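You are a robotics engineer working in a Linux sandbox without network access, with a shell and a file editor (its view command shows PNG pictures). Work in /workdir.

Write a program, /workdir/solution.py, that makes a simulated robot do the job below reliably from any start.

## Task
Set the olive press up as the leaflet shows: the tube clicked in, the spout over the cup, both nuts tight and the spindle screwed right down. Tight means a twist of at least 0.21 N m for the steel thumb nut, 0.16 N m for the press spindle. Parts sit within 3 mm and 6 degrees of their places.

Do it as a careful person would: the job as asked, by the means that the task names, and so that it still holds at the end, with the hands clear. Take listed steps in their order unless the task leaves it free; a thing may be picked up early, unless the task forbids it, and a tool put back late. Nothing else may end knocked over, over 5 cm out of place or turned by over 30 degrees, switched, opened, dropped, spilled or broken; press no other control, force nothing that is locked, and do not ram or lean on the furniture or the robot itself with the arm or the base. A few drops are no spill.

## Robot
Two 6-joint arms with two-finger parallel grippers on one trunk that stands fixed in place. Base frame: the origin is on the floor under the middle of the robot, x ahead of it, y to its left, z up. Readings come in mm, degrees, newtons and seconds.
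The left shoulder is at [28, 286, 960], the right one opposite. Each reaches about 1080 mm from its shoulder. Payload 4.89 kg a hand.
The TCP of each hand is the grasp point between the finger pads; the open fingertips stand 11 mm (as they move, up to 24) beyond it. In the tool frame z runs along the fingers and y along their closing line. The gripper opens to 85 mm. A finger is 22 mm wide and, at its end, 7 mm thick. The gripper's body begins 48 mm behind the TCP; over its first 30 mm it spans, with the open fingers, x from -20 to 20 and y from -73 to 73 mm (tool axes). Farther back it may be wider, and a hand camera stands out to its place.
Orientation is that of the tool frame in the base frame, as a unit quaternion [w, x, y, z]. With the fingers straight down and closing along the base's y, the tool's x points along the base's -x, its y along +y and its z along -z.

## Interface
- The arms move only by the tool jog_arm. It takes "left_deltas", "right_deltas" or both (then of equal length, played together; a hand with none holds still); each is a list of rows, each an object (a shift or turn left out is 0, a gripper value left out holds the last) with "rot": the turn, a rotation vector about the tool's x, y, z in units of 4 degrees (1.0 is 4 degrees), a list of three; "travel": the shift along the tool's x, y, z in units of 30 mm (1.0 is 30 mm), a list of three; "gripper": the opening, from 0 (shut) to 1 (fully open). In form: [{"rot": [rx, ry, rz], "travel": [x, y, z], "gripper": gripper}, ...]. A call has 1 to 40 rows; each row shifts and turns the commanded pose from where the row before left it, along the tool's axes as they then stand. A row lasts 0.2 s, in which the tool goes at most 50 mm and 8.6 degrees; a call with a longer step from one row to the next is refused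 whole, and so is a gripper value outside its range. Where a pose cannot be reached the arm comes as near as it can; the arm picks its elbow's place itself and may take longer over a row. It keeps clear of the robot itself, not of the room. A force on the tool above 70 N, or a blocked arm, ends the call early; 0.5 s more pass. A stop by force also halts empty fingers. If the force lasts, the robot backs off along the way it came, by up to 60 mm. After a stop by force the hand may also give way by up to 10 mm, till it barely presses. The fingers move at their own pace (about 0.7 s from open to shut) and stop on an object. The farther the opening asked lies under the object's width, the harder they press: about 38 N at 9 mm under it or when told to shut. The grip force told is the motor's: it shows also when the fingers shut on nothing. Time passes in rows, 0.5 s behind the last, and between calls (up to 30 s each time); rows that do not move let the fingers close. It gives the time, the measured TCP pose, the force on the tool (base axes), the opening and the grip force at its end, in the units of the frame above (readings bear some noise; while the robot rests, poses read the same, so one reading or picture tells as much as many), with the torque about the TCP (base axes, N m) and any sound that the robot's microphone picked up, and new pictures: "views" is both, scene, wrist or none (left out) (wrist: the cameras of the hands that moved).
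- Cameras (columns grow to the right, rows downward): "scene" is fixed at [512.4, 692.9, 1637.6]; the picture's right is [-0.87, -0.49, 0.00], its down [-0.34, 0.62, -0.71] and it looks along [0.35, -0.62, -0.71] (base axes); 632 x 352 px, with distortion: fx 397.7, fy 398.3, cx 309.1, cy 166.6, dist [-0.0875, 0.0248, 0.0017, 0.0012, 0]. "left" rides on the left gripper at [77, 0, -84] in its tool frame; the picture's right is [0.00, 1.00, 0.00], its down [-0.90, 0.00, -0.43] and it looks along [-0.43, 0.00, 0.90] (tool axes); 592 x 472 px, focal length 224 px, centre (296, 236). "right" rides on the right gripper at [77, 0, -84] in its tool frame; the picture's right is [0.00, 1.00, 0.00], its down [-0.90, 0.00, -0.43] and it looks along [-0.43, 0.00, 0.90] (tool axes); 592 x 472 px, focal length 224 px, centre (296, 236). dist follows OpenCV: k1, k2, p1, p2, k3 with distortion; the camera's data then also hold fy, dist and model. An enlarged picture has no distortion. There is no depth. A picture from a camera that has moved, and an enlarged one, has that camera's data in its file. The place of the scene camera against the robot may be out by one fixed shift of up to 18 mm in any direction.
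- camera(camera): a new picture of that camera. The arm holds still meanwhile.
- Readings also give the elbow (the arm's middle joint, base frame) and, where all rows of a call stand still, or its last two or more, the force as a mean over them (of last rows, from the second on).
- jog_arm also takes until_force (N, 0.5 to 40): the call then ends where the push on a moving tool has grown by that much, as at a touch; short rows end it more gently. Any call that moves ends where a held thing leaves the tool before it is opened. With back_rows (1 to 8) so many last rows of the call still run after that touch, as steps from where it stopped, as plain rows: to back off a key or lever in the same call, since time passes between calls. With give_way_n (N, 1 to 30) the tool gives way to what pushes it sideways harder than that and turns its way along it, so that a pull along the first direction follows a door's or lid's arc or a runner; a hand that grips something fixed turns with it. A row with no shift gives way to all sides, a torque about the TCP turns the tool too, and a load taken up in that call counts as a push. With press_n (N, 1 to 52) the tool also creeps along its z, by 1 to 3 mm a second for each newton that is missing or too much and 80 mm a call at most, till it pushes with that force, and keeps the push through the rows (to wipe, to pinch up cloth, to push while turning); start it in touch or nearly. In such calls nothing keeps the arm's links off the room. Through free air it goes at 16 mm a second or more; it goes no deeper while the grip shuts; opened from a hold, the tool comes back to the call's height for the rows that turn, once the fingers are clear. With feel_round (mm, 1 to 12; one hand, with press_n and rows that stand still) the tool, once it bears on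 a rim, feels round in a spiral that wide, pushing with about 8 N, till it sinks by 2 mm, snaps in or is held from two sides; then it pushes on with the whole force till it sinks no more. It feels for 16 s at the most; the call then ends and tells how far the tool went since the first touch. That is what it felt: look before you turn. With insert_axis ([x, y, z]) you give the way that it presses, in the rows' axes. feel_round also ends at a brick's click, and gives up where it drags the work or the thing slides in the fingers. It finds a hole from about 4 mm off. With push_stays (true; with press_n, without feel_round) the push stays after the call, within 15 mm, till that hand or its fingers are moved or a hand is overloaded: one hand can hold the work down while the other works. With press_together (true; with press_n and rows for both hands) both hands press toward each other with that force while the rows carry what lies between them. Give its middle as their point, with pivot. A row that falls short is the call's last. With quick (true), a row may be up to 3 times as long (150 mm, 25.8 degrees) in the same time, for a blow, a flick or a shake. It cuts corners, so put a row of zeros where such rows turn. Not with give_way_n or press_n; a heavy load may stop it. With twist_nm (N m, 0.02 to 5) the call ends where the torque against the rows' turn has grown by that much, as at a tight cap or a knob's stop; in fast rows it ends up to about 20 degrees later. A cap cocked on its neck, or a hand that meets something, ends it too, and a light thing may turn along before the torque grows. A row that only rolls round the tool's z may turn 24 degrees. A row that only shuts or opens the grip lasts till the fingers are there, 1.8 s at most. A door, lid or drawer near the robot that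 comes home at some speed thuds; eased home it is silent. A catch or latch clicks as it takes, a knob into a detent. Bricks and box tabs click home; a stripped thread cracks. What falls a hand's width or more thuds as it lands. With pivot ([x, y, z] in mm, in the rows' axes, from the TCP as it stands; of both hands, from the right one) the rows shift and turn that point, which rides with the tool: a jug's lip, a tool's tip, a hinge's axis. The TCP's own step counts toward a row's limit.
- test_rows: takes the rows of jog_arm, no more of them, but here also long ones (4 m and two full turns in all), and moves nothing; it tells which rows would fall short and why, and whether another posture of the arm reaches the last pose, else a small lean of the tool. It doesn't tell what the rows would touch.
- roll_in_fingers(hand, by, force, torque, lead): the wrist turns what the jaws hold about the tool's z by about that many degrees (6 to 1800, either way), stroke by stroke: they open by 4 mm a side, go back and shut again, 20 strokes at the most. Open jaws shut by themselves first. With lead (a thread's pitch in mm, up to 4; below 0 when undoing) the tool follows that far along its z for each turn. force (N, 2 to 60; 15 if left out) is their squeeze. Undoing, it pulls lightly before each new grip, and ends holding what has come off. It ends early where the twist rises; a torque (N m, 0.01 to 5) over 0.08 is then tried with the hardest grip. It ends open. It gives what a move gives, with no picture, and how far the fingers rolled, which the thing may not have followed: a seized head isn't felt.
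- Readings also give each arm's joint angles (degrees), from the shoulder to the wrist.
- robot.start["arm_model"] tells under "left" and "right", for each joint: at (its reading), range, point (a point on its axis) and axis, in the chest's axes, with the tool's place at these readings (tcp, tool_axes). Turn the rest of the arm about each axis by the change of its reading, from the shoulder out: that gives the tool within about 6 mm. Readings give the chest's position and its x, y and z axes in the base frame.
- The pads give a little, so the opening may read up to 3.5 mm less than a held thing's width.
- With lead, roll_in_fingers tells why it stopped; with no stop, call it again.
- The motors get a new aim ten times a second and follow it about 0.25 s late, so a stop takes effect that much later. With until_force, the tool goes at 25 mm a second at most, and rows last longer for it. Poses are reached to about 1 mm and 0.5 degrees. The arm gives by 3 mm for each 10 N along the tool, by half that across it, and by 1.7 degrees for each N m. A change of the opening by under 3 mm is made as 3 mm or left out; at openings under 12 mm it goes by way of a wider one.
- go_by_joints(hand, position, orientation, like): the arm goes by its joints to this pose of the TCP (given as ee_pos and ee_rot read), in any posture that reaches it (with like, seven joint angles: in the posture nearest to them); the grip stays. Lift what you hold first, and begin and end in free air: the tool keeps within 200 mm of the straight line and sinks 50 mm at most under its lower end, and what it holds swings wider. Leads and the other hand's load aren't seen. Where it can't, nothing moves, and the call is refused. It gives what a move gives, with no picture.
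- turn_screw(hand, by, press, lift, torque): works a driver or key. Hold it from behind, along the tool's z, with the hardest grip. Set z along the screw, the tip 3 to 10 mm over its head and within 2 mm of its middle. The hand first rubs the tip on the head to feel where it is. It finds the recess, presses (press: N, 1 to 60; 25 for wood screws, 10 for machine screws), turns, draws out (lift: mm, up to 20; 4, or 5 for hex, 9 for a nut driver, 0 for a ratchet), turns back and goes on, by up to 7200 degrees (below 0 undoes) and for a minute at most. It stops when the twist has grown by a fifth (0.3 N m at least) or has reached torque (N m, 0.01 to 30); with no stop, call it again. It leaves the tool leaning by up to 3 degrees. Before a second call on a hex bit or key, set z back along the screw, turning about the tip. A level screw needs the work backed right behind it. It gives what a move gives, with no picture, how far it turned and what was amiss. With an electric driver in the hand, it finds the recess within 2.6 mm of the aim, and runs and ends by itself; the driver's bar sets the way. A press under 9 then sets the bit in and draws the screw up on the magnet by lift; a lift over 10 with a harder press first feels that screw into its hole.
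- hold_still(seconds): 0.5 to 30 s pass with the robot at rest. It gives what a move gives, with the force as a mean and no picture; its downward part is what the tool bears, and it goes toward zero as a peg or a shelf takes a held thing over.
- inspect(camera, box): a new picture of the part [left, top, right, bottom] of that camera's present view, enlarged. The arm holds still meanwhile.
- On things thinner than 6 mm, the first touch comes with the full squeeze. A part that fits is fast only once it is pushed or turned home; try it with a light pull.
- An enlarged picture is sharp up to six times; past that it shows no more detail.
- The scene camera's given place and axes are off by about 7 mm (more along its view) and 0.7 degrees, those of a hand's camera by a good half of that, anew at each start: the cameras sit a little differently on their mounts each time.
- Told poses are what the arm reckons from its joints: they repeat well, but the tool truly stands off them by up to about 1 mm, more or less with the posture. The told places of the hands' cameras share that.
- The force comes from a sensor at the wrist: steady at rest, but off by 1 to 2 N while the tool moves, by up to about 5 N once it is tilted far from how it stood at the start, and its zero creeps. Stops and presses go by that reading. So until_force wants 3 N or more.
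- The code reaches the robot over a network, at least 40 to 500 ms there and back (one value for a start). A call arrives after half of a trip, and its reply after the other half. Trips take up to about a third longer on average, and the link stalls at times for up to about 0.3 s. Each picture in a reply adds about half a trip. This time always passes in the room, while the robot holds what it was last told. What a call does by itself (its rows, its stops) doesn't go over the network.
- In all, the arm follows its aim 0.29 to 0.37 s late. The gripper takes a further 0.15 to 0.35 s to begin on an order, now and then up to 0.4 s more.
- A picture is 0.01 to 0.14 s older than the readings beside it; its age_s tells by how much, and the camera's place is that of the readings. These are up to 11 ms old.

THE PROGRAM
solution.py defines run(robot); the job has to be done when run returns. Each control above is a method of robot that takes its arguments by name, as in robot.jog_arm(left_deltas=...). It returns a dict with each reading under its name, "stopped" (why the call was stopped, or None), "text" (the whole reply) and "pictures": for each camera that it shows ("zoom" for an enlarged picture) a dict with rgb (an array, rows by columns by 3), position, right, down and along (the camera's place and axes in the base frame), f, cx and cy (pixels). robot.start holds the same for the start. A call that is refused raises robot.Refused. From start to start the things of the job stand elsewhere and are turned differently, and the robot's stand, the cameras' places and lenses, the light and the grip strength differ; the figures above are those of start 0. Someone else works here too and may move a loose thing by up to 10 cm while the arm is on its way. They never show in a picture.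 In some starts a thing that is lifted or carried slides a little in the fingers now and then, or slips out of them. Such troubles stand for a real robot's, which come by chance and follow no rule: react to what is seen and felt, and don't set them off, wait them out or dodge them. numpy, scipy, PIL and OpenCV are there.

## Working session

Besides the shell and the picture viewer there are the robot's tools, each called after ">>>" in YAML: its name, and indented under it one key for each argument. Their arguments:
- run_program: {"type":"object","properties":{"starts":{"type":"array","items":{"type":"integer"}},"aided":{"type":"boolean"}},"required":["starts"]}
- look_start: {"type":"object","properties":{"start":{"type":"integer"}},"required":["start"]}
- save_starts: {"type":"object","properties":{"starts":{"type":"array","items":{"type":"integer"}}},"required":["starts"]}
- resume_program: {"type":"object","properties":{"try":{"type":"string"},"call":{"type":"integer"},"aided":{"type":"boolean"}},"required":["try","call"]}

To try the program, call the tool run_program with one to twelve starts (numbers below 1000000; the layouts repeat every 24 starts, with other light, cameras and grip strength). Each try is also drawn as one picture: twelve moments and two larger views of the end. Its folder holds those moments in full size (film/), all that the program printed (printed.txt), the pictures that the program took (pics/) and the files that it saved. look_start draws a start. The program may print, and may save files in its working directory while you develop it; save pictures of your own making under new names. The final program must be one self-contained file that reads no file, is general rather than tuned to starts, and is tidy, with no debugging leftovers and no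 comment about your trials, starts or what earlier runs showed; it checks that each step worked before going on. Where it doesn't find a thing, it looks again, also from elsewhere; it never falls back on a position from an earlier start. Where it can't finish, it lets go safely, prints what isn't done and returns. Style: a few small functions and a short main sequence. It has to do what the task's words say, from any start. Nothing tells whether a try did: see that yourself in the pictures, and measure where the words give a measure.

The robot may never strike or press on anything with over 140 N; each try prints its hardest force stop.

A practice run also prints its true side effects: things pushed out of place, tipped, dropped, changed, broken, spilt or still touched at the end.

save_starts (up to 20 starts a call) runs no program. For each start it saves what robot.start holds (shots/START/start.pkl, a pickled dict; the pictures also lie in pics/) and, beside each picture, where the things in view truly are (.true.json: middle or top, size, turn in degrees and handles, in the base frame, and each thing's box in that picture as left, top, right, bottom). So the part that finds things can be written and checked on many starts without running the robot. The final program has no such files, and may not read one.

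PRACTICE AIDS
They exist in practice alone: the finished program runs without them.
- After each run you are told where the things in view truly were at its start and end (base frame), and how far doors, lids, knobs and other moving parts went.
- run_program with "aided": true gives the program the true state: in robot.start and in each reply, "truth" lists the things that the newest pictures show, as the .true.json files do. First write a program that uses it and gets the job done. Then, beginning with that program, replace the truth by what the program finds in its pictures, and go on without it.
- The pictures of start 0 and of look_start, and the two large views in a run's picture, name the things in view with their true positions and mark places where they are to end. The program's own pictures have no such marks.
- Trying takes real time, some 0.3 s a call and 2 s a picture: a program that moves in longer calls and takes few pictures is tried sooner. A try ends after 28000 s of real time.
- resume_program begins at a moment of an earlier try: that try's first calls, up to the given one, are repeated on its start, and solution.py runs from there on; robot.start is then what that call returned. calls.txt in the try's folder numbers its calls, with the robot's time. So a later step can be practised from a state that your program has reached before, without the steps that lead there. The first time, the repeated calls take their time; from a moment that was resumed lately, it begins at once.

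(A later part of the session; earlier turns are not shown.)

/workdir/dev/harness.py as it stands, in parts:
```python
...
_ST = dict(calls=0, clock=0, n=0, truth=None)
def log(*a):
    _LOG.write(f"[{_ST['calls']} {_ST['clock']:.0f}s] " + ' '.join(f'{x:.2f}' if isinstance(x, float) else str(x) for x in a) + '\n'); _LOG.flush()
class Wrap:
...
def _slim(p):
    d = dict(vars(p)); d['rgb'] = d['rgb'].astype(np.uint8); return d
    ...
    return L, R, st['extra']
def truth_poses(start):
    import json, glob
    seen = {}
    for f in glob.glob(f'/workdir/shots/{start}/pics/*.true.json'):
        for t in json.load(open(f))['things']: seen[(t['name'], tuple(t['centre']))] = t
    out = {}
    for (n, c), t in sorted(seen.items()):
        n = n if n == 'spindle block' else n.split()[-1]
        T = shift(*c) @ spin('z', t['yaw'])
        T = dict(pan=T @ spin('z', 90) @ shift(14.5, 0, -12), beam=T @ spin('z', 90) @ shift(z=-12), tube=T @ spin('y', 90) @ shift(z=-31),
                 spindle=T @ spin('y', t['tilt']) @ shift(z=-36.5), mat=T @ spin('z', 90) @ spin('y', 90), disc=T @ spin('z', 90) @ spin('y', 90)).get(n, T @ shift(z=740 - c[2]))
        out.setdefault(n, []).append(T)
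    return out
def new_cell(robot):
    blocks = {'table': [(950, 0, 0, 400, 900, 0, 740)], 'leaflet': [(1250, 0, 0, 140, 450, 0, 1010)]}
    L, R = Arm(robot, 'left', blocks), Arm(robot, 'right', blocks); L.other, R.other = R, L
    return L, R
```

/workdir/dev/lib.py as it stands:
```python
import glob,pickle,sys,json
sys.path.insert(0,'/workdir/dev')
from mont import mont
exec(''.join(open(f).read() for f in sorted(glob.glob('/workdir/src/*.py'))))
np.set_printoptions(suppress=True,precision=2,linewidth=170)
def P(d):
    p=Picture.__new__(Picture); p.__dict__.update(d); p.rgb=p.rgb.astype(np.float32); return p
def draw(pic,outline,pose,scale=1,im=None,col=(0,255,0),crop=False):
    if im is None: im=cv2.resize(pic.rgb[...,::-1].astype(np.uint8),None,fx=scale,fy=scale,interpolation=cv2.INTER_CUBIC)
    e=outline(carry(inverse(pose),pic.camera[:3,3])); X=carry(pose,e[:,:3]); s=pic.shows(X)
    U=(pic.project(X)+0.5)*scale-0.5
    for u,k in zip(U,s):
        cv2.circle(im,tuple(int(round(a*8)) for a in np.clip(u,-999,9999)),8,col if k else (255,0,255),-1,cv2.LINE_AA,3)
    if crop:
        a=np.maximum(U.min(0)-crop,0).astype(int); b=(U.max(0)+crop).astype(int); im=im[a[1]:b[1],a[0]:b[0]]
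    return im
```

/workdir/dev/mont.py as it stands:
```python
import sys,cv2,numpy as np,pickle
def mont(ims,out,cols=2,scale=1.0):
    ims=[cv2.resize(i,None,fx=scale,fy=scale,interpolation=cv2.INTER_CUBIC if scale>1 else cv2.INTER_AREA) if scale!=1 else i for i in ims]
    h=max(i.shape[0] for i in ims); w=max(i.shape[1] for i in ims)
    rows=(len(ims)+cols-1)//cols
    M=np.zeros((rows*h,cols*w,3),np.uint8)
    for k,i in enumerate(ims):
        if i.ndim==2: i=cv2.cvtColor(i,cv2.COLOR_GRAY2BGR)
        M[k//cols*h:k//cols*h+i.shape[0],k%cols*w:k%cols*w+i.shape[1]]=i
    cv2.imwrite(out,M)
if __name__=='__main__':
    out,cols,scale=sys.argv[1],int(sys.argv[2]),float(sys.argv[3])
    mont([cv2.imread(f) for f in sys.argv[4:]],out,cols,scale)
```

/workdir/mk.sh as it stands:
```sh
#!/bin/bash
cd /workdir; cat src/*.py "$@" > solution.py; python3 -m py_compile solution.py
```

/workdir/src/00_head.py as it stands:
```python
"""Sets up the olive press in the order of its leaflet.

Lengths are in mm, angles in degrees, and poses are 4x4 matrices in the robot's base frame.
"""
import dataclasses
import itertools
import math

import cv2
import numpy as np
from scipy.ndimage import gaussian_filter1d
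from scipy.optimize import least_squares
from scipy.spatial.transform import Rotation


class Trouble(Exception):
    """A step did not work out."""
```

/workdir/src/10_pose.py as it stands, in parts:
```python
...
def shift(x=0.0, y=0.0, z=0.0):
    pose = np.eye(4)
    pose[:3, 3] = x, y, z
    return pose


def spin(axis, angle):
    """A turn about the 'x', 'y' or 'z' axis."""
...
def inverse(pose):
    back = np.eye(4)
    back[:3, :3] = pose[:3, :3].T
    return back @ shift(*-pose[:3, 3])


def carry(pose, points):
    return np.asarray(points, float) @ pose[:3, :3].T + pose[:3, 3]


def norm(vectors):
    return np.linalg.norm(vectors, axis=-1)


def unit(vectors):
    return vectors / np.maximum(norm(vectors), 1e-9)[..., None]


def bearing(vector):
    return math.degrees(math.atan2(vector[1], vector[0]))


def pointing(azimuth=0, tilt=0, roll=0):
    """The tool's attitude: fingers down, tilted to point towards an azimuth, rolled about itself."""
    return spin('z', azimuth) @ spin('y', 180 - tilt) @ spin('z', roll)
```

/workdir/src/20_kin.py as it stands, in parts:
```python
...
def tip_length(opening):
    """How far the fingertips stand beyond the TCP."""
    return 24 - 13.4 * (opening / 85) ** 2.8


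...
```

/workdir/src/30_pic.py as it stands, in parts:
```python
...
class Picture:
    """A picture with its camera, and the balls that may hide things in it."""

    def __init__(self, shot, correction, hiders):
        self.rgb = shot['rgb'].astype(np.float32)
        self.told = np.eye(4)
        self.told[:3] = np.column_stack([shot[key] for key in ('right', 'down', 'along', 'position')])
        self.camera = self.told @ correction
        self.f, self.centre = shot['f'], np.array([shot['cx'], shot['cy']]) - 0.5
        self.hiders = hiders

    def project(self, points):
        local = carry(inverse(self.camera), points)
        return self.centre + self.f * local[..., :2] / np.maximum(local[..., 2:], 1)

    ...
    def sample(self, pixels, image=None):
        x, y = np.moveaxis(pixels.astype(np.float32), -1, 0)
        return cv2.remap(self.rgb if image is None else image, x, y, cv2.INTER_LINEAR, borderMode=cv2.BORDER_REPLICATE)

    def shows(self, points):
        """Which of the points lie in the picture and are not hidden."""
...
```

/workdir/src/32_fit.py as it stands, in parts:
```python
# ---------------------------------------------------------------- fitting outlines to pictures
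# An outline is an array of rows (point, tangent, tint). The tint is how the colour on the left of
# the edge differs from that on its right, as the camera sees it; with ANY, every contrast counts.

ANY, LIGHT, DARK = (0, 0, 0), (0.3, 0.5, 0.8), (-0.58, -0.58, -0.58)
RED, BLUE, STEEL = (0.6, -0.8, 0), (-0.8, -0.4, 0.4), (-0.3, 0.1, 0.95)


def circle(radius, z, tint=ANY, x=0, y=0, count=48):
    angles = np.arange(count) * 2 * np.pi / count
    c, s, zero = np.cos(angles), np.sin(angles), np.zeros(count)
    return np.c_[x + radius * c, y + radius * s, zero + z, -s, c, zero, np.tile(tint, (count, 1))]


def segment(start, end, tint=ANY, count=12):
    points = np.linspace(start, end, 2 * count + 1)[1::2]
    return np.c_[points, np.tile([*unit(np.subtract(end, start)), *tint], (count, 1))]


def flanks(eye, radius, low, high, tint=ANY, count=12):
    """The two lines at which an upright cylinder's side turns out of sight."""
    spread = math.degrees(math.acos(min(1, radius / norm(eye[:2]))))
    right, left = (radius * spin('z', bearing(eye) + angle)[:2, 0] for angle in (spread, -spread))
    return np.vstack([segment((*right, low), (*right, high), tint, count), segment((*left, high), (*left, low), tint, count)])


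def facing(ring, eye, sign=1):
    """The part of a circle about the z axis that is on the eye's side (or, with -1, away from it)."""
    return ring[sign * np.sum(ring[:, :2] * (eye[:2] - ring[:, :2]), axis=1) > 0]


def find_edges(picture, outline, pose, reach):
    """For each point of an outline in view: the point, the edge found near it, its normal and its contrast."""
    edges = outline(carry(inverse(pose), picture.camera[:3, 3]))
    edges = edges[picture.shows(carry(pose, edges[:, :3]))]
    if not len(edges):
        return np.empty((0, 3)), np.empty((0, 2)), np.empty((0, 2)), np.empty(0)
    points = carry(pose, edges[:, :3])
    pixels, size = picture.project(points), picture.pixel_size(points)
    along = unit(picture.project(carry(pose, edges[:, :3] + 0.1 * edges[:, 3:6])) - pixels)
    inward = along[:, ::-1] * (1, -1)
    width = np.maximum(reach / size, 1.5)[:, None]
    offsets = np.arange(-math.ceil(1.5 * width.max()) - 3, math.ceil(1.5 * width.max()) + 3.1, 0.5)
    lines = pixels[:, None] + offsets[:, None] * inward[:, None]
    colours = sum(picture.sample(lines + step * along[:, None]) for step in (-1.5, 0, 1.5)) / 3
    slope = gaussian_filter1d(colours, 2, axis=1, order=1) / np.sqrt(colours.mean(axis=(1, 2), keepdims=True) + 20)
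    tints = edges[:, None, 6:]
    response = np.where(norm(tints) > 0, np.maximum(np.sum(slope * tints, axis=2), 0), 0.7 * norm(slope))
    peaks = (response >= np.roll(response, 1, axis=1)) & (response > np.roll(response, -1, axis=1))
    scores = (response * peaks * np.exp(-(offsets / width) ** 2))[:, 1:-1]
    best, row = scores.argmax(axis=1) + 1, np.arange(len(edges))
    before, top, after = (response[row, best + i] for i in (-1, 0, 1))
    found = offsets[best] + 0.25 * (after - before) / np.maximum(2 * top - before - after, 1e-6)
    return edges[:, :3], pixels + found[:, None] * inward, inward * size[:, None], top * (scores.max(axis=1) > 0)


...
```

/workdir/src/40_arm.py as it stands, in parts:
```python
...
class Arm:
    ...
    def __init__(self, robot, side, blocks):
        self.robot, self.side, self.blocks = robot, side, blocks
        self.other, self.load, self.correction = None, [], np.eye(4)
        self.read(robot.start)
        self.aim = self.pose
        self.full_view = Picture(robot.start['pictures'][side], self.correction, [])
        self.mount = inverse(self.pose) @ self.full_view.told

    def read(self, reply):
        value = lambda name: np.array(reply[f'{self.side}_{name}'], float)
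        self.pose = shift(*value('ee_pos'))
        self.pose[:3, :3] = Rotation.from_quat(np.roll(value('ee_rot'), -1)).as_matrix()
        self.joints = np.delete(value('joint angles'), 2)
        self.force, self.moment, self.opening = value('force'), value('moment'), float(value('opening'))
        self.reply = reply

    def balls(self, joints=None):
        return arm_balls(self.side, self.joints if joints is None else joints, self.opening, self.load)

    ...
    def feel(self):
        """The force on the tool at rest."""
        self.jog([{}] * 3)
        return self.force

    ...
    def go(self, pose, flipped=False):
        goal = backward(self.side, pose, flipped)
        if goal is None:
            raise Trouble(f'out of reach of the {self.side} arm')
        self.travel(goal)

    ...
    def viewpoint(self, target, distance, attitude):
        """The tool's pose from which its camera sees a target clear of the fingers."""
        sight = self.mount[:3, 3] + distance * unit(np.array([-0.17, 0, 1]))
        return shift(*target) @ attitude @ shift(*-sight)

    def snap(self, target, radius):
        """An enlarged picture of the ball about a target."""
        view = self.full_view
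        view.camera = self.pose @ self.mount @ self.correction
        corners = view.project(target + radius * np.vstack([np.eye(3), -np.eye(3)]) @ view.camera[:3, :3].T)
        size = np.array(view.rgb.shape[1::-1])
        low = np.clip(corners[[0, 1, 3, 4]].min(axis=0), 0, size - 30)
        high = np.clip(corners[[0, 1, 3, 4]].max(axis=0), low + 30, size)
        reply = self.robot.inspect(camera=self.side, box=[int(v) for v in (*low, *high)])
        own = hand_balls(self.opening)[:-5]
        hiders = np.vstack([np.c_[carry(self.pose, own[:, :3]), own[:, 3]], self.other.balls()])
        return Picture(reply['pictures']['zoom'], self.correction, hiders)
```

View /tmp/o.jpg

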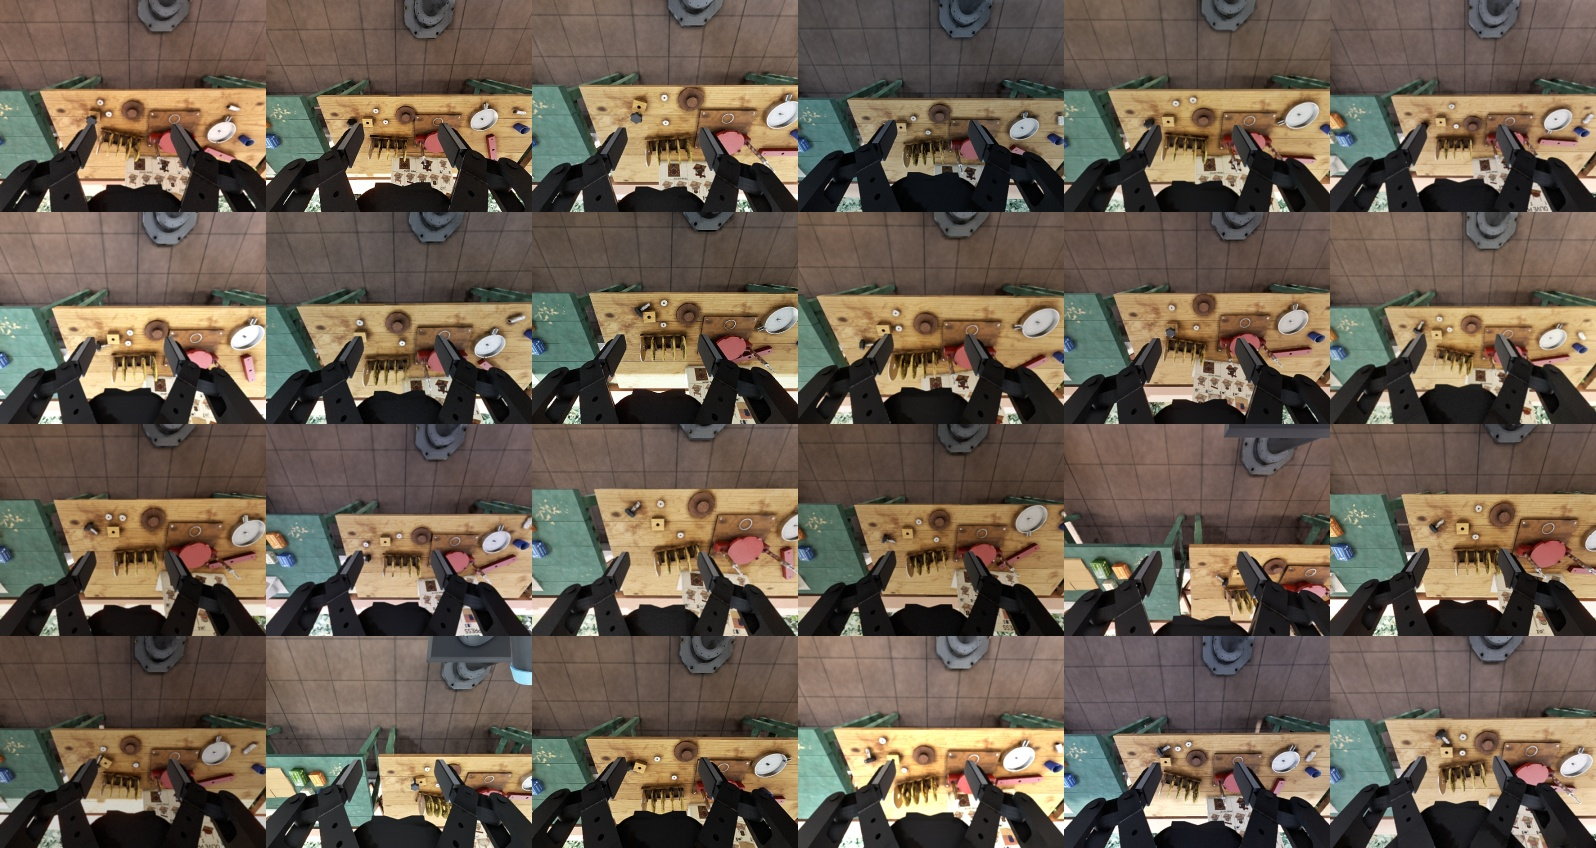

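```bash
cd /workdir && python3 - <<'E'
import re
s=open('src/32_fit.py').read()
a=s.index('ANY, LIGHT'); b=s.index('def find_edges')
s=s[:a]+'''ANY, LIGHT, DARK = (0, 0, 0), (0.3, 0.5, 0.8), (-0.58, -0.58, -0.58)
RED, STEEL, OLIVE = (0.1, -0.95, -0.2), (-0.3, 0.1, 0.95), (-1.0, 1.7, -0.9)


def ring(radius, z, count=12):
    angles = np.arange(count) * 2 * np.pi / count
    return np.c_[radius * np.cos(angles), radius * np.sin(angles), np.full(count, z)]


def circle(radius, z, tint=ANY, x=0, y=0, count=48):
    return np.c_[ring(radius, z, count) + (x, y, 0), np.cross((0, 0, 1), ring(1, 0, count)), np.tile(tint, (count, 1))]


def segment(start, end, tint=ANY, count=12):
    points = np.linspace(start, end, 2 * count + 1)[1::2]
    return np.c_[points, np.tile([*unit(np.subtract(end, start)), *tint], (count, 1))]


def polygon(corners, tint=ANY, spacing=5):
    sides = zip(corners, np.roll(corners, -1, axis=0))
    return np.vstack([segment(a, b, tint, math.ceil(norm(b - a) / spacing)) for a, b in sides])


def facing(edges, eye, sign=1):
    """The part of a circle about the z axis that is on the eye's side (or, with -1, away from it)."""
    return edges[sign * np.sum(edges[:, :2] * (eye[:2] - edges[:, :2]), axis=1) > 0]


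def around(edges, middle, eye):
    """The edges, turned so that the eye sees the middle on their left."""
    side = np.sum(np.cross(edges[:, 3:6], middle - edges[:, :3]) * (eye - edges[:, :3]), axis=1)
    return np.c_[edges[:, :3], edges[:, 3:6] * np.sign(side)[:, None], edges[:, 6:]]


def flanks(eye, radius, low, high, tint=ANY):
    """The two lines at which an upright cylinder's side turns out of sight."""
    spread = math.degrees(math.acos(min(1, radius / norm(eye[:2]))))
    right, left = (radius * spin('z', bearing(eye) + angle)[:2, 0] for angle in (spread, -spread))
    count = math.ceil((high - low) / 3)
    return np.vstack([segment((*right, low), (*right, high), tint, count), segment((*left, high), (*left, low), tint, count)])


def drum(eye, radius, low, high, tint=ANY, count=72):
    """The silhouette of an upright cylinder."""
    top = facing(circle(radius, high, tint, count=count), eye, -1 if eye[2] > high else 1)
    bottom = facing(circle(radius, low, tint, count=count), eye, -1 if eye[2] < low else 1)
    return around(np.vstack([top, bottom, flanks(eye, radius, low, high, tint)]), (0, 0, (low + high) / 2), eye)


'''+s[b:]
open('src/32_fit.py','w').write(s)
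E
cat > /tmp/v.py <<'E'
exec(open('/workdir/dev/s1.py').read().split("if __name__")[0])
for s in range(24):
    tp=truth_poses(s); b=tp['beam'][0]; d=b[:2,3]-(60,420)
    yaw=(bearing(b[:,1])-bearing(d)+90)%180-90
    sp=tp['spindle'][0]
    print(s,'beam',b[:2,3].round(),'dist',round(norm(d)),'rel yaw',round(yaw),'| y0',[round(T[1,3]+64) for T in tp.get('leaflet',[])], list(tp) if s==1 else '')
E
python3 /tmp/v.py
```

```text
0 beam [1030.  297.] dist 978 rel yaw 73 | y0 [] 
1 beam [977. 360.] dist 919 rel yaw 29 | y0 [] ['cup', 'tube', 'spindle', 'beam', 'pan', 'disc', 'nut', 'block', 'mat']
2 beam [990. 434.] dist 930 rel yaw 89 | y0 [] 
3 beam [977. 328.] dist 922 rel yaw 67 | y0 [] 
4 beam [1051.  363.] dist 993 rel yaw 88 | y0 [] 
5 beam [923. 354.] dist 866 rel yaw 89 | y0 [] 
6 beam [987. 388.] dist 928 rel yaw 35 | y0 [] 
7 beam [1020.  251.] dist 975 rel yaw 62 | y0 [] 
8 beam [1021.  125.] dist 1005 rel yaw -48 | y0 [] 
9 beam [1018.  303.] dist 965 rel yaw -37 | y0 [] 
10 beam [972. 232.] dist 931 rel yaw -69 | y0 [] 
11 beam [969. 320.] dist 914 rel yaw -72 | y0 [] 
12 beam [947. 262.] dist 901 rel yaw -60 | y0 [] 
13 beam [942. 264.] dist 896 rel yaw -46 | y0 [] 
14 beam [1006.  382.] dist 947 rel yaw 32 | y0 [] 
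15 beam [918. 258.] dist 873 rel yaw -36 | y0 [] 
16 beam [1003.  337.] dist 947 rel yaw -41 | y0 [] 
17 beam [1031.  356.] dist 973 rel yaw 89 | y0 [] 
18 beam [946. 282.] dist 897 rel yaw -63 | y0 [] 
19 beam [918. 221.] dist 881 rel yaw -81 | y0 [] 
20 beam [1015.  272.] dist 966 rel yaw -78 | y0 [] 
21 beam [900. 244.] dist 858 rel yaw -72 | y0 [] 
22 beam [1029.  252.] dist 983 rel yaw 7 | y0 [] 
23 beam [1008.  261.] dist 961 rel yaw -89 | y0 [] 
```

```bash
cd /workdir && python3 - <<'E'
s=open('src/32_fit.py').read()
a=s.index('# ------'); b=s.index('def find_edges')
s='''# ---------------------------------------------------------------- fitting outlines to pictures
# An outline is an array of rows (point, tangent, tint). The tint is how the colour on the left of
# the edge differs from that on its right, as the camera sees it; with ANY, every contrast counts.

ANY, LIGHT, DARK, STEEL = (0, 0, 0), (0.3, 0.5, 0.8), (-0.58, -0.58, -0.58), (-0.3, 0.1, 0.95)
BLUE, BLACK, BROWN = (-0.75, -0.6, -0.2), (-0.85, -0.5, -0.1), (-0.7, -0.65, -0.3)
RED, OLIVE = (0.1, -0.95, -0.2), (-1.0, 1.7, -0.9)


def ring(radius, z=0, count=48):
    angles = np.arange(count) * 2 * np.pi / count
    return np.c_[radius * np.cos(angles), radius * np.sin(angles), np.full(count, z)]


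def rectangle(x, y, z=0):
    corners = np.array([(x, -y, z), (x, y, z), (-x, y, z), (-x, -y, z)])
    return np.vstack([segment(a, b, count=int(norm(b - a) / 5))[:, :3] for a, b in zip(corners, np.roll(corners, -1, 0))])


def segment(start, end, tint=ANY, count=12):
    points = np.linspace(start, end, 2 * count + 1)[1::2]
    return np.c_[points, np.tile([*unit(np.subtract(end, start)), *tint], (count, 1))]


def loop(points, tint=ANY):
    return np.c_[points, unit(np.roll(points, -1, 0) - np.roll(points, 1, 0)), np.tile(tint, (len(points), 1))]


def circle(radius, z, tint=ANY, x=0, y=0, count=48):
    return loop(ring(radius, z, count) + (x, y, 0), tint)


def backwards(edges):
    return edges * (1, 1, 1, -1, -1, -1, 1, 1, 1)


def near_side(edges, eye):
    """Which edges of an anticlockwise loop about the z axis lie on the side that faces the eye."""
    return np.cross(eye - edges[:, :3], edges[:, 3:6])[:, 2] > 0


def flanks(eye, base, low, high, tint):
    """The two lines at which the side of an upright prism turns out of sight."""
    angles = np.cross(-eye * (1, 1, 0), unit((base - eye) * (1, 1, 0)))[:, 2]
    (right, left), count = base[[angles.argmin(), angles.argmax()], :2], math.ceil((high - low) / 3)
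    return np.vstack([segment((*right, low), (*right, high), tint, count), segment((*left, high), (*left, low), tint, count)])


def prism(eye, base, low, high, tint):
    """The silhouette of an upright prism."""
    bottom, top = loop(base + (0, 0, low), tint), loop(base + (0, 0, high), tint)
    near = near_side(top, eye)
    return np.vstack([top[~near] if eye[2] > high else backwards(top[near]),
                      bottom[near] if eye[2] > low else backwards(bottom[~near]),
                      flanks(eye, base, low, high, tint)[:None if near.any() else 0]])


'''+s[b:]
open('src/32_fit.py','w').write(s)
E
cat > src/34_shapes.py <<'E'
# ---------------------------------------------------------------- the press and its parts
# The press's frame lies on the floor under its middle, with the cup's ring towards -x. A part's frame
# lies in the middle of its underside as it is to be fitted, with z up; the pan's spout is towards -x.
# Mats and disc go either way up, so theirs lies in their very middle.

TABLE, BOARD, BED, SHOULDERS, STUD_TOPS = 740.0, 754.0, 810.0, 904.0, 940.0
POSTS, RING_X = (-105.0, 105.0), -117.0


def press_outline(eye):
    return np.vstack([circle(80, BED, (0.7, 0, 0.7), count=96),
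                      circle(28.3, BOARD + 4, LIGHT, RING_X), circle(24.3, BOARD + 4, DARK, RING_X),
                      *(circle(5, BOARD + 1, LIGHT, -145, y, 16) for y in (-120, 120)),
                      *(circle(9, SHOULDERS, LIGHT, 0, y, 16) for y in POSTS)])


def bed_outline(eye):
    return prism(eye, ring(80), BED - 10, BED, RED)


def cup_outline(eye):
    return np.vstack([circle(27, 46, BLUE), circle(24, 46)])


def pan_outline(eye):
    rim = np.vstack([circle(75, 24, STEEL, count=90), circle(72, 24, count=90)])
    spout = [segment((-104, -10.5, 16), (-78, -10.5, 16), STEEL), segment((-78, 10.5, 16), (-104, 10.5, 16), STEEL),
             *(segment((-104, y, 16), (-78, y, 16)) for y in (-7.5, 7.5))]
    return np.vstack([rim[(rim[:, 0] > 0) | (abs(rim[:, 1]) > 12)], *spout, circle(4, 19, count=12)])


def tube_outline(eye):
    body, tip = prism(eye, ring(11, count=32), 0, 53, STEEL), prism(eye, ring(6.5, count=24), 61, 62, STEEL)
    return np.vstack([body[body[:, 2] < 53], tip[tip[:, 2] == 62]])


def mat_outline(eye):
    return prism(eye, ring(59, count=90), -4.5, 4.5, OLIVE)


def disc_outline(eye):
    bottom, top = circle(60, -2, STEEL, count=120), backwards(circle(60, 2, STEEL, count=120))
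    near = near_side(bottom, eye)
    return np.vstack([bottom[near], top[near], circle(60, math.copysign(2, eye[2]), count=120)[~near]])


def block_outline(eye):
    return np.vstack([prism(eye, ring(58, count=72), 0, 13, BROWN), circle(22, 36, count=32)])


def beam_outline(eye):
    top = loop(rectangle(20, 125, 24))
    return np.vstack([prism(eye, rectangle(20, 125), 0, 24, RED), top[near_side(top, eye)],
                      circle(8.3, 24, DARK, count=20), *(circle(4.5, 24, DARK, 0, y, 16) for y in POSTS)])


def nut_outline(eye):
    return np.vstack([circle(14, 17, STEEL), circle(4.1, 17, DARK, count=24)])


def spindle_outline(eye):
    knob = ring(25 + 2.5 * np.cos(np.arange(72) * np.pi / 6), count=72)
    shaft = prism(eye, ring(8, count=24), 0, 50, STEEL)
    towards = eye - shaft[:, :3]
    clear = (eye[2] < 56) | (norm((shaft[:, :3] + towards * (56 - shaft[:, 2:3]) / towards[:, 2:])[:, :2]) > 28)
    return np.vstack([prism(eye, knob, 57, 72, BLACK), shaft[clear & (shaft[:, 2] < 50)]])


def stand_outline(eye):
    return np.vstack([circle(8.5, 30, DARK), loop(rectangle(28, 28, 30))])


E
cat > src/36_find.py <<'E'
# ---------------------------------------------------------------- finding things by their colours
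# For each tint, the range of its (brightness, greyness, rosiness), all measured against the table's wood.

COLOURS = {
    STEEL: ((0.1, 0.16, -0.2), (9, 0.9, 0.15)),
    BLUE: ((-9, 1.25, -9), (0, 9, 9)),
    BLACK: ((-1.4, 0.5, -0.2), (0.1, 1.45, 0.2)),
    RED: ((-9, -9, 0.15), (9, 0.9, 9)),
    BROWN: ((-1.1, 0.14, 0.02), (-0.05, 0.6, 0.25)),
    OLIVE: ((-9, -9, -9), (9, 0.35, -0.075)),
    DARK: ((-9, -9, -9), (-0.7, 9, 9)),
}
SOFTNESS = (0.2, 0.1, 0.05)
TABLE_TOP = np.array([(x, y, TABLE) for x in range(580, 1100, 3) for y in range(-690, 690, 3)])


def wood_colour(picture):
    points = TABLE_TOP[::67]
    points = points[picture.shows(points) & (abs(points[:, 0] - 830) < 200) & (abs(abs(points[:, 1]) - 400) < 200)]
    return np.median(picture.sample(picture.project(points)[None])[0], axis=0)


@functools.lru_cache(maxsize=16)
def likeness(picture, tint):
    """How well each pixel has the colour of this tint, from 0 to 1."""
    red, green, blue = np.moveaxis(np.log((cv2.GaussianBlur(picture.rgb, (0, 0), 0.8) + 10) / (picture.wood + 10)), -1, 0)
    bright, cool = (red + green + blue) / 3, blue - red
    features = np.dstack([bright, cool - 0.45 * bright, red - green + 0.45 * cool])
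    low, high = COLOURS[tint]
    inside = np.minimum(features - low, high - features) / SOFTNESS
    return np.clip(inside.min(axis=2) + 0.5, 0, 1).astype(np.float32)


def colour_match(picture, outline, pose, shifts=np.zeros((1, 3)), stride=1):
    """For each shift of the pose: how far the outline has its own colours inside it and others outside."""
    eye = picture.camera[:3, 3]
    edges = outline(carry(inverse(pose), eye))[::stride]
    marks = []
    for tint in COLOURS:
        own = edges[np.all(edges[:, 6:] == tint, axis=1)]
        if len(own):
            points = carry(pose, own[:, :3])
            inward = unit(np.cross(eye - points, own[:, 3:6] @ pose[:3, :3].T))
            outside, *inside = (picture.sample(picture.project(shifts[:, None] + points + depth * inward), likeness(picture, tint))
                                for depth in (-3.5, 1.5, 4, 7))
            marks.append(np.max(inside, axis=0) - outside)
    return np.hstack(marks).mean(axis=1)


def search(picture, part):
    """The poses in which a part may be resting on the table, the likeliest first, with their marks."""
    found = []
    for rest, yaws in part.rests:
        top = np.max(carry(rest, part.balls[:, :3])[:, 2] + part.balls[:, 3])
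        near = cv2.dilate(likeness(picture, part.tint), np.ones((15, 15)))
        pixels = picture.project(TABLE_TOP + (0, 0, top)).reshape(-1, 20, 2)
        spots = TABLE_TOP[picture.sample(pixels, near).ravel() > 0.6]
        spots = spots[picture.shows(spots + (0, 0, top))]
        cells = np.unique(spots // 50, axis=0, return_inverse=True)[1].ravel()
        for cell in set(cells):
            group = spots[cells == cell]
            middle = group.mean(axis=0)
            marks = np.array([colour_match(picture, part.outline, shift(*middle) @ spin('z', yaw) @ rest, group - middle, 3)
                              for yaw in yaws])
            i, j = np.unravel_index(marks.argmax(), marks.shape)
            found.append((marks[i, j], shift(*group[j]) @ spin('z', yaws[i]) @ rest))
    return sorted(found, key=lambda entry: -entry[0])


E
cat > src/50_parts.py <<'E'
# ---------------------------------------------------------------- the parts

def balls_at(points, radius):
    return np.c_[points, np.full(len(points), radius)]


def grasp(fingertips, width, azimuth=0, tilt=0, roll=0):
    """The tool's pose in a part's frame, with the shut fingers ending at the given point."""
    return shift(*fingertips) @ pointing(azimuth, tilt, roll) @ shift(z=-tip_length(width))


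def spins(step, flips=(0,)):
    return [spin('z', angle) @ spin('x', flip) for angle in range(0, 360, step) for flip in flips]


@dataclasses.dataclass(eq=False)
class Part:
    name: str
    outline: object
    tint: tuple             # of its top
    balls: np.ndarray       # cover it
    rests: list             # (pose on the table with its top over the origin, yaws to try)
    turns: list = ()        # that leave it as it was
    width: float = 0        # between the fingers
    opening: float = 0      # of the fingers on their way to it
    grasps: list = ()       # (cost, pose of the tool in the part's frame)
    drop: float = 35        # how far it goes straight down into its place

    def blocks(self, pose):
        return [(x, y, 0, 0, 0, r, z + r) for (x, y, z), r in zip(carry(pose, self.balls[:, :3]), self.balls[:, 3])]

    def bounds(self, pose):
        """The middle and the radius of a ball about it."""
        middle = (self.balls[:, :3].min(axis=0) + self.balls[:, :3].max(axis=0)) / 2
        return carry(pose, middle), np.max(norm(self.balls[:, :3] - middle) + self.balls[:, 3])


UPRIGHT = [(np.eye(4), [0])]
IN_THE_RACK = [(shift(z=66) @ spin('y', -90), range(0, 180, 5))]
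BY_THE_RIM = [(0, grasp((-35, 0, 0), 10, 0, 90, roll)) for roll in (90, -90)]

BED_PLATE = Part('press', bed_outline, RED, np.array([(0, 0, BED - 10, 10)]), [(shift(z=-TABLE), [0])])
STAND = Part('stand', stand_outline, DARK, balls_at([(x, y, 15) for x in (-16, 16) for y in (-16, 16)], 15), UPRIGHT)
CUP = Part('cup', cup_outline, BLUE, np.array([(0, 0, 20, 28)]), UPRIGHT, spins(15), 54, 78,
           [(tilt / 5, grasp((0, 0, 26), 54, 0, tilt)) for tilt in (0, 12, 25)], 45)
PAN = Part('pan', pan_outline, STEEL, balls_at([*ring(64, 12, 16), (-92, 0, 10)], 13), [(np.eye(4), range(0, 360, 5))],
           spins(360), 3, 26,
           [(abs(tilt) / 4, spin('z', 180 - angle) @ grasp((73.5, 0, 7 + abs(tilt) / 6), 3, 90, tilt, roll))
            for angle in (40, 50, 60) for tilt in (0, -20, 20) for roll in (0, 180)])
TUBE = Part('tube', tube_outline, STEEL, balls_at([(0, 0, z) for z in (11, 31, 51)], 12),
            [(shift(-31, 0, 11) @ spin('y', 90), range(0, 360, 10))], spins(15), 22, 50,
            [(0, grasp((9 - 11 * math.cos(math.radians(tilt)), 0, 42), 22, 0, tilt, roll))
             for tilt, roll in ((45, 0), (55, 0), (62, 180), (70, 180))])
MAT = Part('mat', mat_outline, OLIVE, balls_at([*ring(54, 0, 24), *ring(30, 0, 8)], 7), IN_THE_RACK, spins(10, (0, 180)),
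           10, 34, BY_THE_RIM)
DISC = Part('disc', disc_outline, STEEL, balls_at([*ring(56, 0, 24), *ring(30, 0, 8)], 5), IN_THE_RACK, spins(10, (0, 180)),
            4, 30, BY_THE_RIM)
BLOCK = Part('block', block_outline, BROWN, np.vstack([balls_at(ring(50, 6, 20), 9), (0, 0, 15, 23)]), UPRIGHT, spins(15), 44, 70,
             [(tilt / 5, grasp((0, 0, 18 + tilt / 6), 44, 0, tilt)) for tilt in (0, 15, 30)])
BEAM = Part('beam', beam_outline, RED, balls_at([(x, y, 12) for x in (-9, 9) for y in range(-114, 115, 19)], 13),
            [(np.eye(4), range(0, 180, 3))], spins(180), 40, 66, [])
NUT = Part('nut', nut_outline, STEEL, balls_at(ring(7, 8, 6), 9), UPRIGHT, spins(15), 30, 52, [])
SPINDLE = Part('spindle', spindle_outline, BLACK, np.vstack([balls_at(ring(18, 64, 6), 10), balls_at([(0, 0, z) for z in (8, 24, 40)], 9)]),
               [(shift(z=3), range(0, 60, 10)), (shift(-55, 0, 7.7) @ spin('y', 74) @ spin('z', 30), range(0, 360, 8))],
               spins(60), 48, 76, [])


E
sed -i 's/^import dataclasses/import dataclasses\nimport functools/' src/00_head.py
cat > dev/f1.py <<'E'
exec(open('/workdir/dev/s2.py').read().split("if __name__")[0])
import time
ims=[]
for s in (0,21,18):
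    d=pickle.load(open(f'runs/010_start{s}/cal.pkl','rb')); tp=truth_poses(s)
    for k in('left_over','right_over'):
        p=P(d[k][0]); p.wood=wood_colour(p); im=None; out=[]
        for part in (BED_PLATE,CUP,PAN,TUBE,BEAM,MAT,DISC,BLOCK,NUT,SPINDLE,STAND):
            t=time.time(); f=search(p,part); keep=[]
            for m,T in f:
                if all(norm(part.bounds(T)[0]-part.bounds(K)[0])>30 for _,K in keep): keep.append((m,T))
            n={'mat':4,'nut':2}.get(part.name,1)
            out.append(f"{part.name} {[round(float(m),2) for m,_ in keep[:n+1]]} {time.time()-t:.1f}s")
            for m,T in keep[:n]:
                if m>.3: im=draw(p,part.outline,T,1,im)
        print(s,k,'; '.join(out)); ims.append(im)
mont(ims[::2]+ims[1::2],'/tmp/o.jpg',3,1)
E
python3 dev/f1.py
```

```text
Traceback (most recent call last):
  File "/workdir/dev/f1.py", line 1, in <module>
    exec(open('/workdir/dev/s2.py').read().split("if __name__")[0])
    ~~~~^^^^^^^^^^^^^^^^^^^^^^^^^^^^^^^^^^^^^^^^^^^^^^^^^^^^^^^^^^^
  File "<string>", line 1
    exec(open('/workdir/dev/s1.py').read().split("
                                                 ^
SyntaxError: unterminated string literal (detected at line 1)
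```

View /tmp/o.jpg

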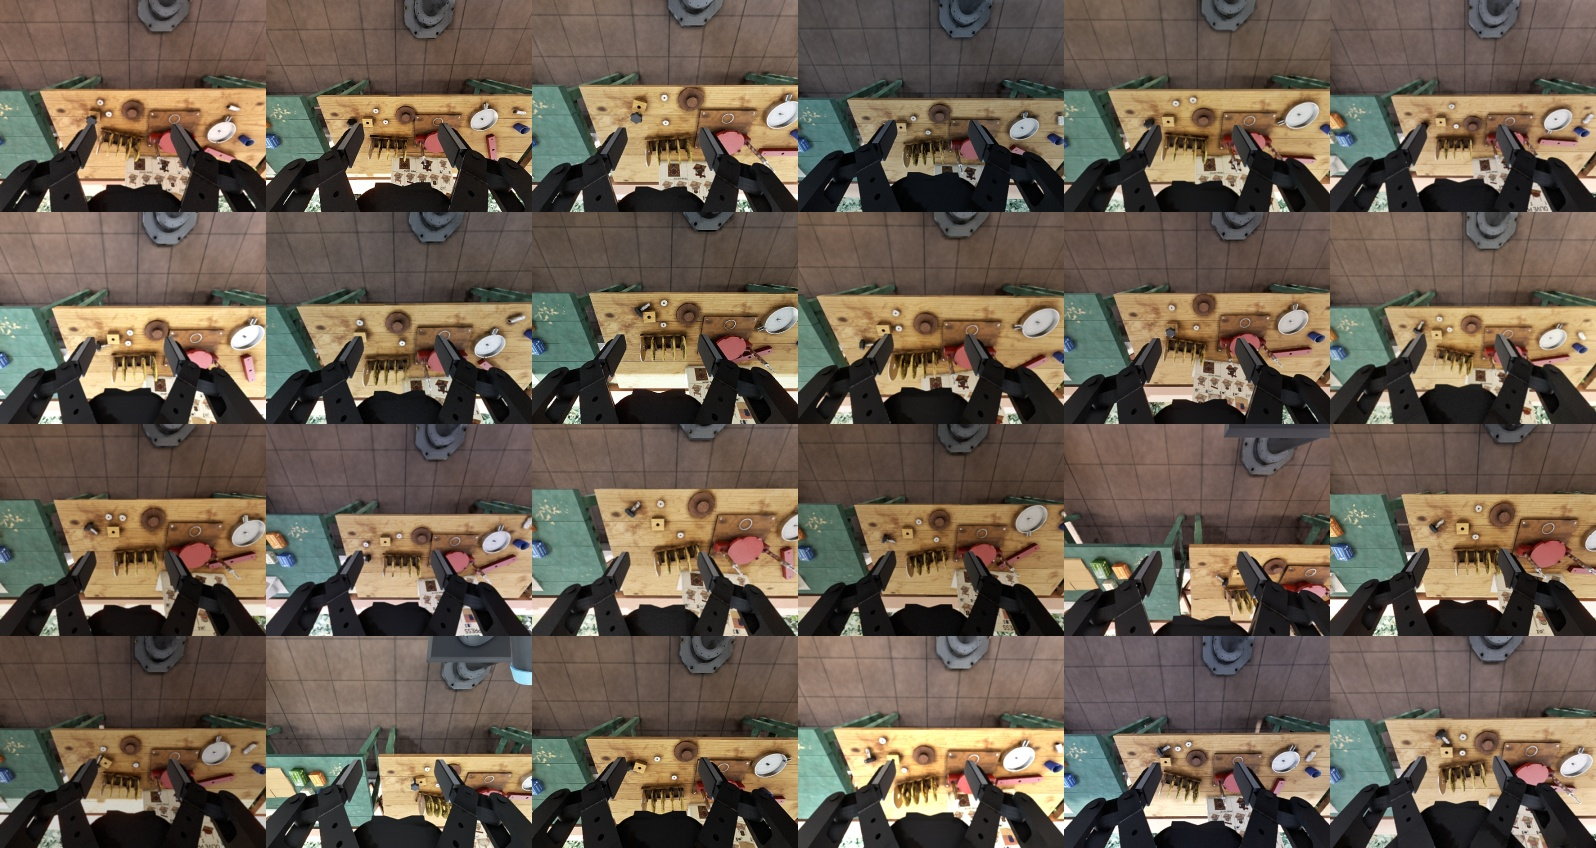

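```bash
cd /workdir && cat >> dev/lib.py <<'E'
exec('def truth_poses'+open('/workdir/dev/harness.py').read().split('def truth_poses')[1].split('def new_cell')[0])
def startpic(s,side):
    d=pickle.load(open(f'/workdir/shots/{s}/start.pkl','rb')); p=Picture(d['pictures'][side],np.eye(4),np.empty((0,4))); return p
E
sed -i "1s#.*#exec(open('/workdir/dev/lib.py').read())#" dev/f1.py; rm -f /tmp/o.jpg; python3 dev/f1.py
```

```text
0 left_over press [0.42, 0.31] 0.2s; cup [1.0, 0.32] 0.0s; pan [0.96, 0.36] 5.0s; tube [0.9, 0.71] 2.2s; beam [0.99, 0.49] 9.4s; mat [] 0.0s; disc [0.68, 0.45] 2.8s; block [0.38, 0.38] 0.3s; nut [0.6, 0.53, 0.47] 0.1s; spindle [0.57, 0.55] 7.5s; stand [1.0, 0.95] 0.3s
0 right_over press [0.53, 0.32] 0.1s; cup [0.12, 0.09] 0.0s; pan [0.38, 0.36] 6.1s; tube [0.8, 0.76] 2.9s; beam [0.32, 0.31] 9.0s; mat [0.96, 0.96, 0.87, 0.82, 0.63] 0.9s; disc [0.45, 0.39] 4.1s; block [0.86, 0.53] 0.3s; nut [1.0, 0.98, 0.6] 0.1s; spindle [0.93, 0.58] 5.9s; stand [1.0, 0.96] 0.2s
21 left_over press [0.42, 0.29] 0.2s; cup [1.0, 0.17] 0.0s; pan [0.94, 0.49] 6.9s; tube [1.0, 0.73] 3.0s; beam [1.0, 0.52] 11.0s; mat [0.12, 0.07, 0.06] 0.2s; disc [0.64, 0.5] 3.9s; block [0.35, 0.32] 0.3s; nut [0.62, 0.57, 0.55] 0.1s; spindle [0.58, 0.56] 7.8s; stand [1.0, 1.0] 0.3s
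21 right_over press [0.53, 0.31] 0.1s; cup [0.15, 0.06] 0.0s; pan [0.4, 0.39] 6.3s; tube [0.82, 0.75] 2.8s; beam [0.33, 0.33] 8.0s; mat [0.96, 0.94, 0.87, 0.86, 0.68] 0.9s; disc [0.59, 0.49] 4.0s; block [0.93, 0.45] 0.4s; nut [1.0, 0.63, 0.55] 0.1s; spindle [0.79, 0.73] 6.4s; stand [1.0, 1.0] 0.2s
18 left_over press [0.58, 0.3] 0.2s; cup [0.96, 0.19] 0.0s; pan [0.92, 0.43] 6.5s; tube [1.0, 0.82] 2.9s; beam [0.99, 0.54] 11.3s; mat [0.1, 0.05] 0.1s; disc [0.53, 0.48] 4.9s; block [0.34, 0.33] 0.3s; nut [0.57, 0.57, 0.57] 0.1s; spindle [0.59, 0.58] 6.3s; stand [1.0, 1.0] 0.2s
18 right_over press [0.49, 0.36] 0.1s; cup [0.25, 0.16] 0.0s; pan [0.44, 0.43] 5.8s; tube [0.92, 0.79] 2.5s; beam [0.34, 0.34] 9.2s; mat [0.99, 0.99, 0.93, 0.83, 0.58] 1.1s; disc [0.47, 0.42] 4.8s; block [0.98, 0.4] 0.3s; nut [0.73, 0.7, 0.54] 0.1s; spindle [0.72, 0.52] 7.0s; stand [1.0, 0.99] 0.3s
```

View /tmp/o.jpg

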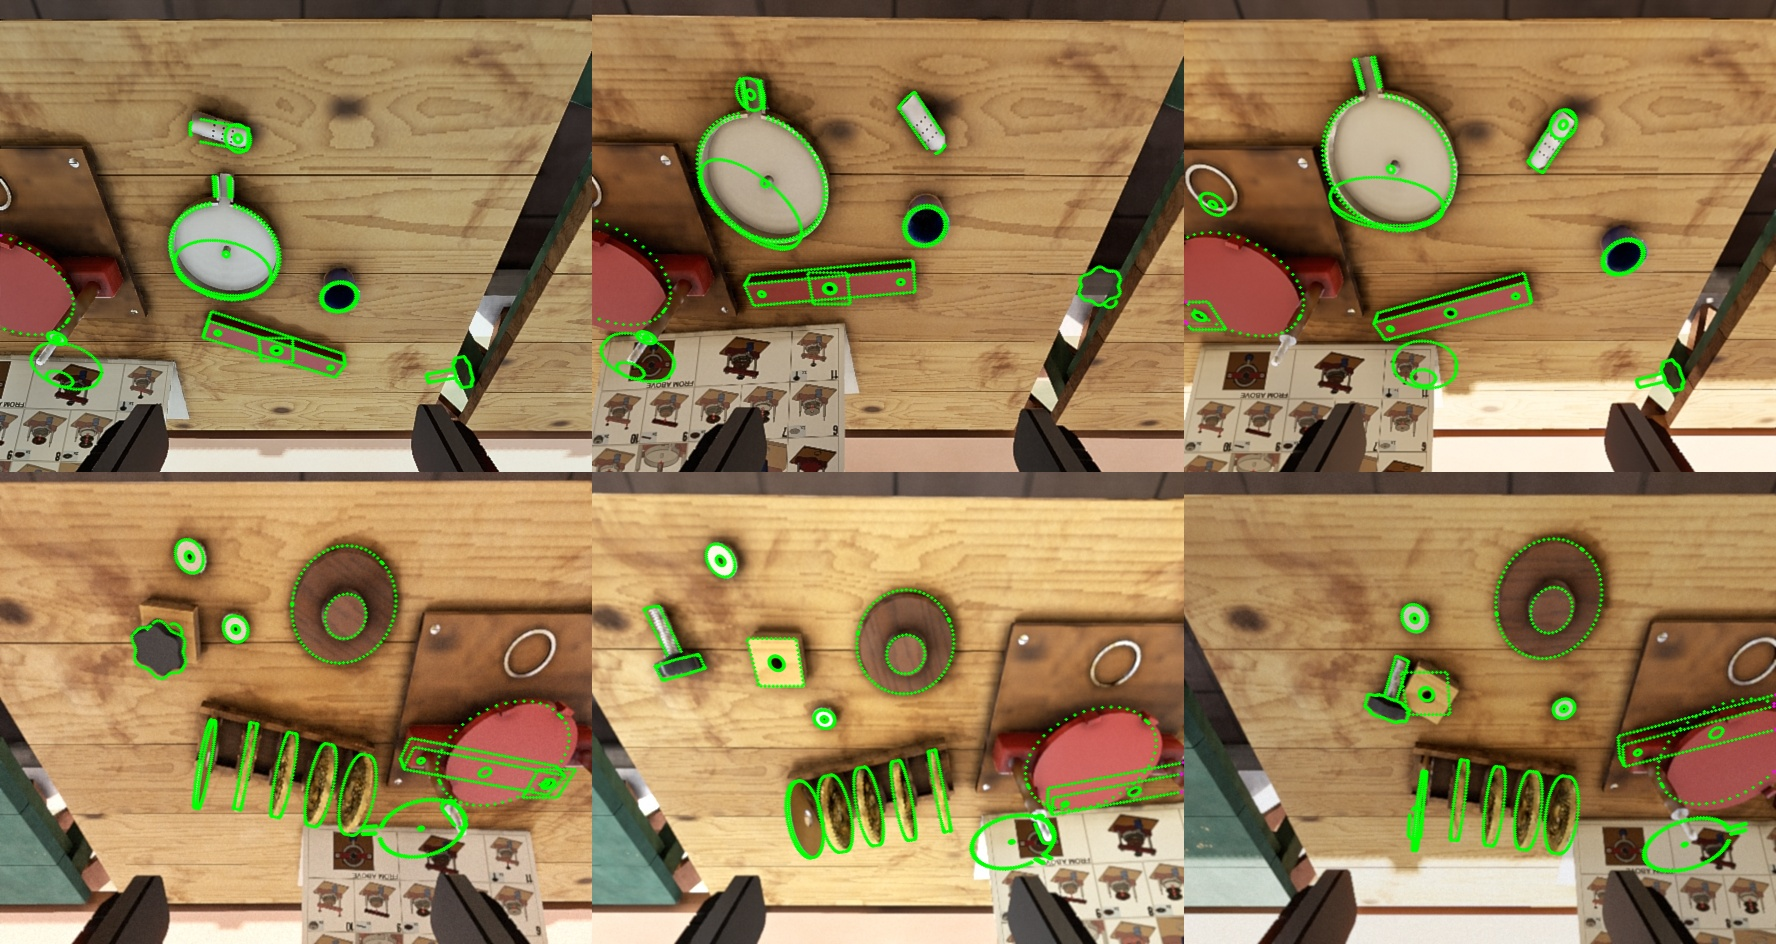

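```bash
cd /workdir && python3 - <<'E'
s=open('src/30_pic.py').read()
s=s.replace("def __init__(self, shot, correction, hiders):","def __init__(self, shot, correction, hiders, wood=None):").replace("        self.hiders = hiders\n","        self.hiders, self.wood = hiders, wood\n")
open('src/30_pic.py','w').write(s)
s=open('src/40_arm.py').read()
s=s.replace("self.other, self.load, self.correction = None, [], np.eye(4)","self.other, self.load, self.correction, self.wood = None, [], np.eye(4), None")
s=s.replace("self.correction, hiders)","self.correction, hiders, self.wood)")
open('src/40_arm.py','w').write(s)
s=open('dev/harness.py').read()
s=s.replace("'opening')","'opening', 'wood')")
s=s.replace("def truth_poses(start):\n    import json, glob\n    seen = {}\n","def truth_poses(start):\n    import json, glob\n    seen = {}\n    if not isinstance(start, int): seen = {(t['name'], tuple(t['centre'])): t for t in start}\n")
s=s.replace("for f in glob.glob(f'/workdir/shots/{start}/pics/*.true.json'):","for f in glob.glob(f'/workdir/shots/{start}/pics/*.true.json') if isinstance(start, int) else []:")
open('dev/harness.py','w').write(s)
E
cat > dev/t4.py <<'E'
def run(robot):
    robot = Wrap(robot)
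    L, R = new_cell(robot)
    L.blocks['all'] = [(850, 0, 0, 250, 700, 0, 945)]
    out = dict(truth=list(robot.start['truth']))
    for A, s in ((L, 1), (R, -1)):
        c = np.array([830, s * 370, 740])
        A.go(A.viewpoint(c, 450, pointing(0, 5))); A.feel()
        out[A.side + '_full'] = _slim(A.snap(c, 700)); out['truth'] += _ST['truth'] or []
        out[A.side + '_over'] = _slim(A.snap(c, 290)); out['truth'] += _ST['truth'] or []
    tp = truth_poses(out['truth'])
    for n, r in (('tube', 55), ('pan', 125), ('beam', 145), ('spindle', 65), ('disc', 85), ('nut', 35), ('block', 80)):
        T = tp[n][0]; A = L if T[1, 3] > 0 else R
        c = carry(T, (0, 0, 32 if n in ('tube', 'spindle') else 5))
        out[n] = _slim(A.snap(c, r))
    T = tp['disc'][0]; R.go(R.viewpoint(np.array([1130, -50, 870]), 400, pointing(30, 50))); out['leaflet'] = _slim(R.snap(np.array([1130, -80, 870]), 210))
    pickle.dump(out, open('over.pkl', 'wb'))
E
./mk.sh dev/harness.py dev/t4.py; python3 - <<'E'
import json,glob
print(json.load(open('/workdir/shots/1/pics/000_left.true.json'))['things'][0])
E
```

```text
{'name': 'blue tasting cup', 'centre': [796.0, 456.0, 763.0], 'size': [54.0, 54.0, 46.0], 'yaw': 71.0, 'tilt': 0, 'foot_top_z': [740.0, 786.0], 'box': [392, 282, 406, 293]}
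```

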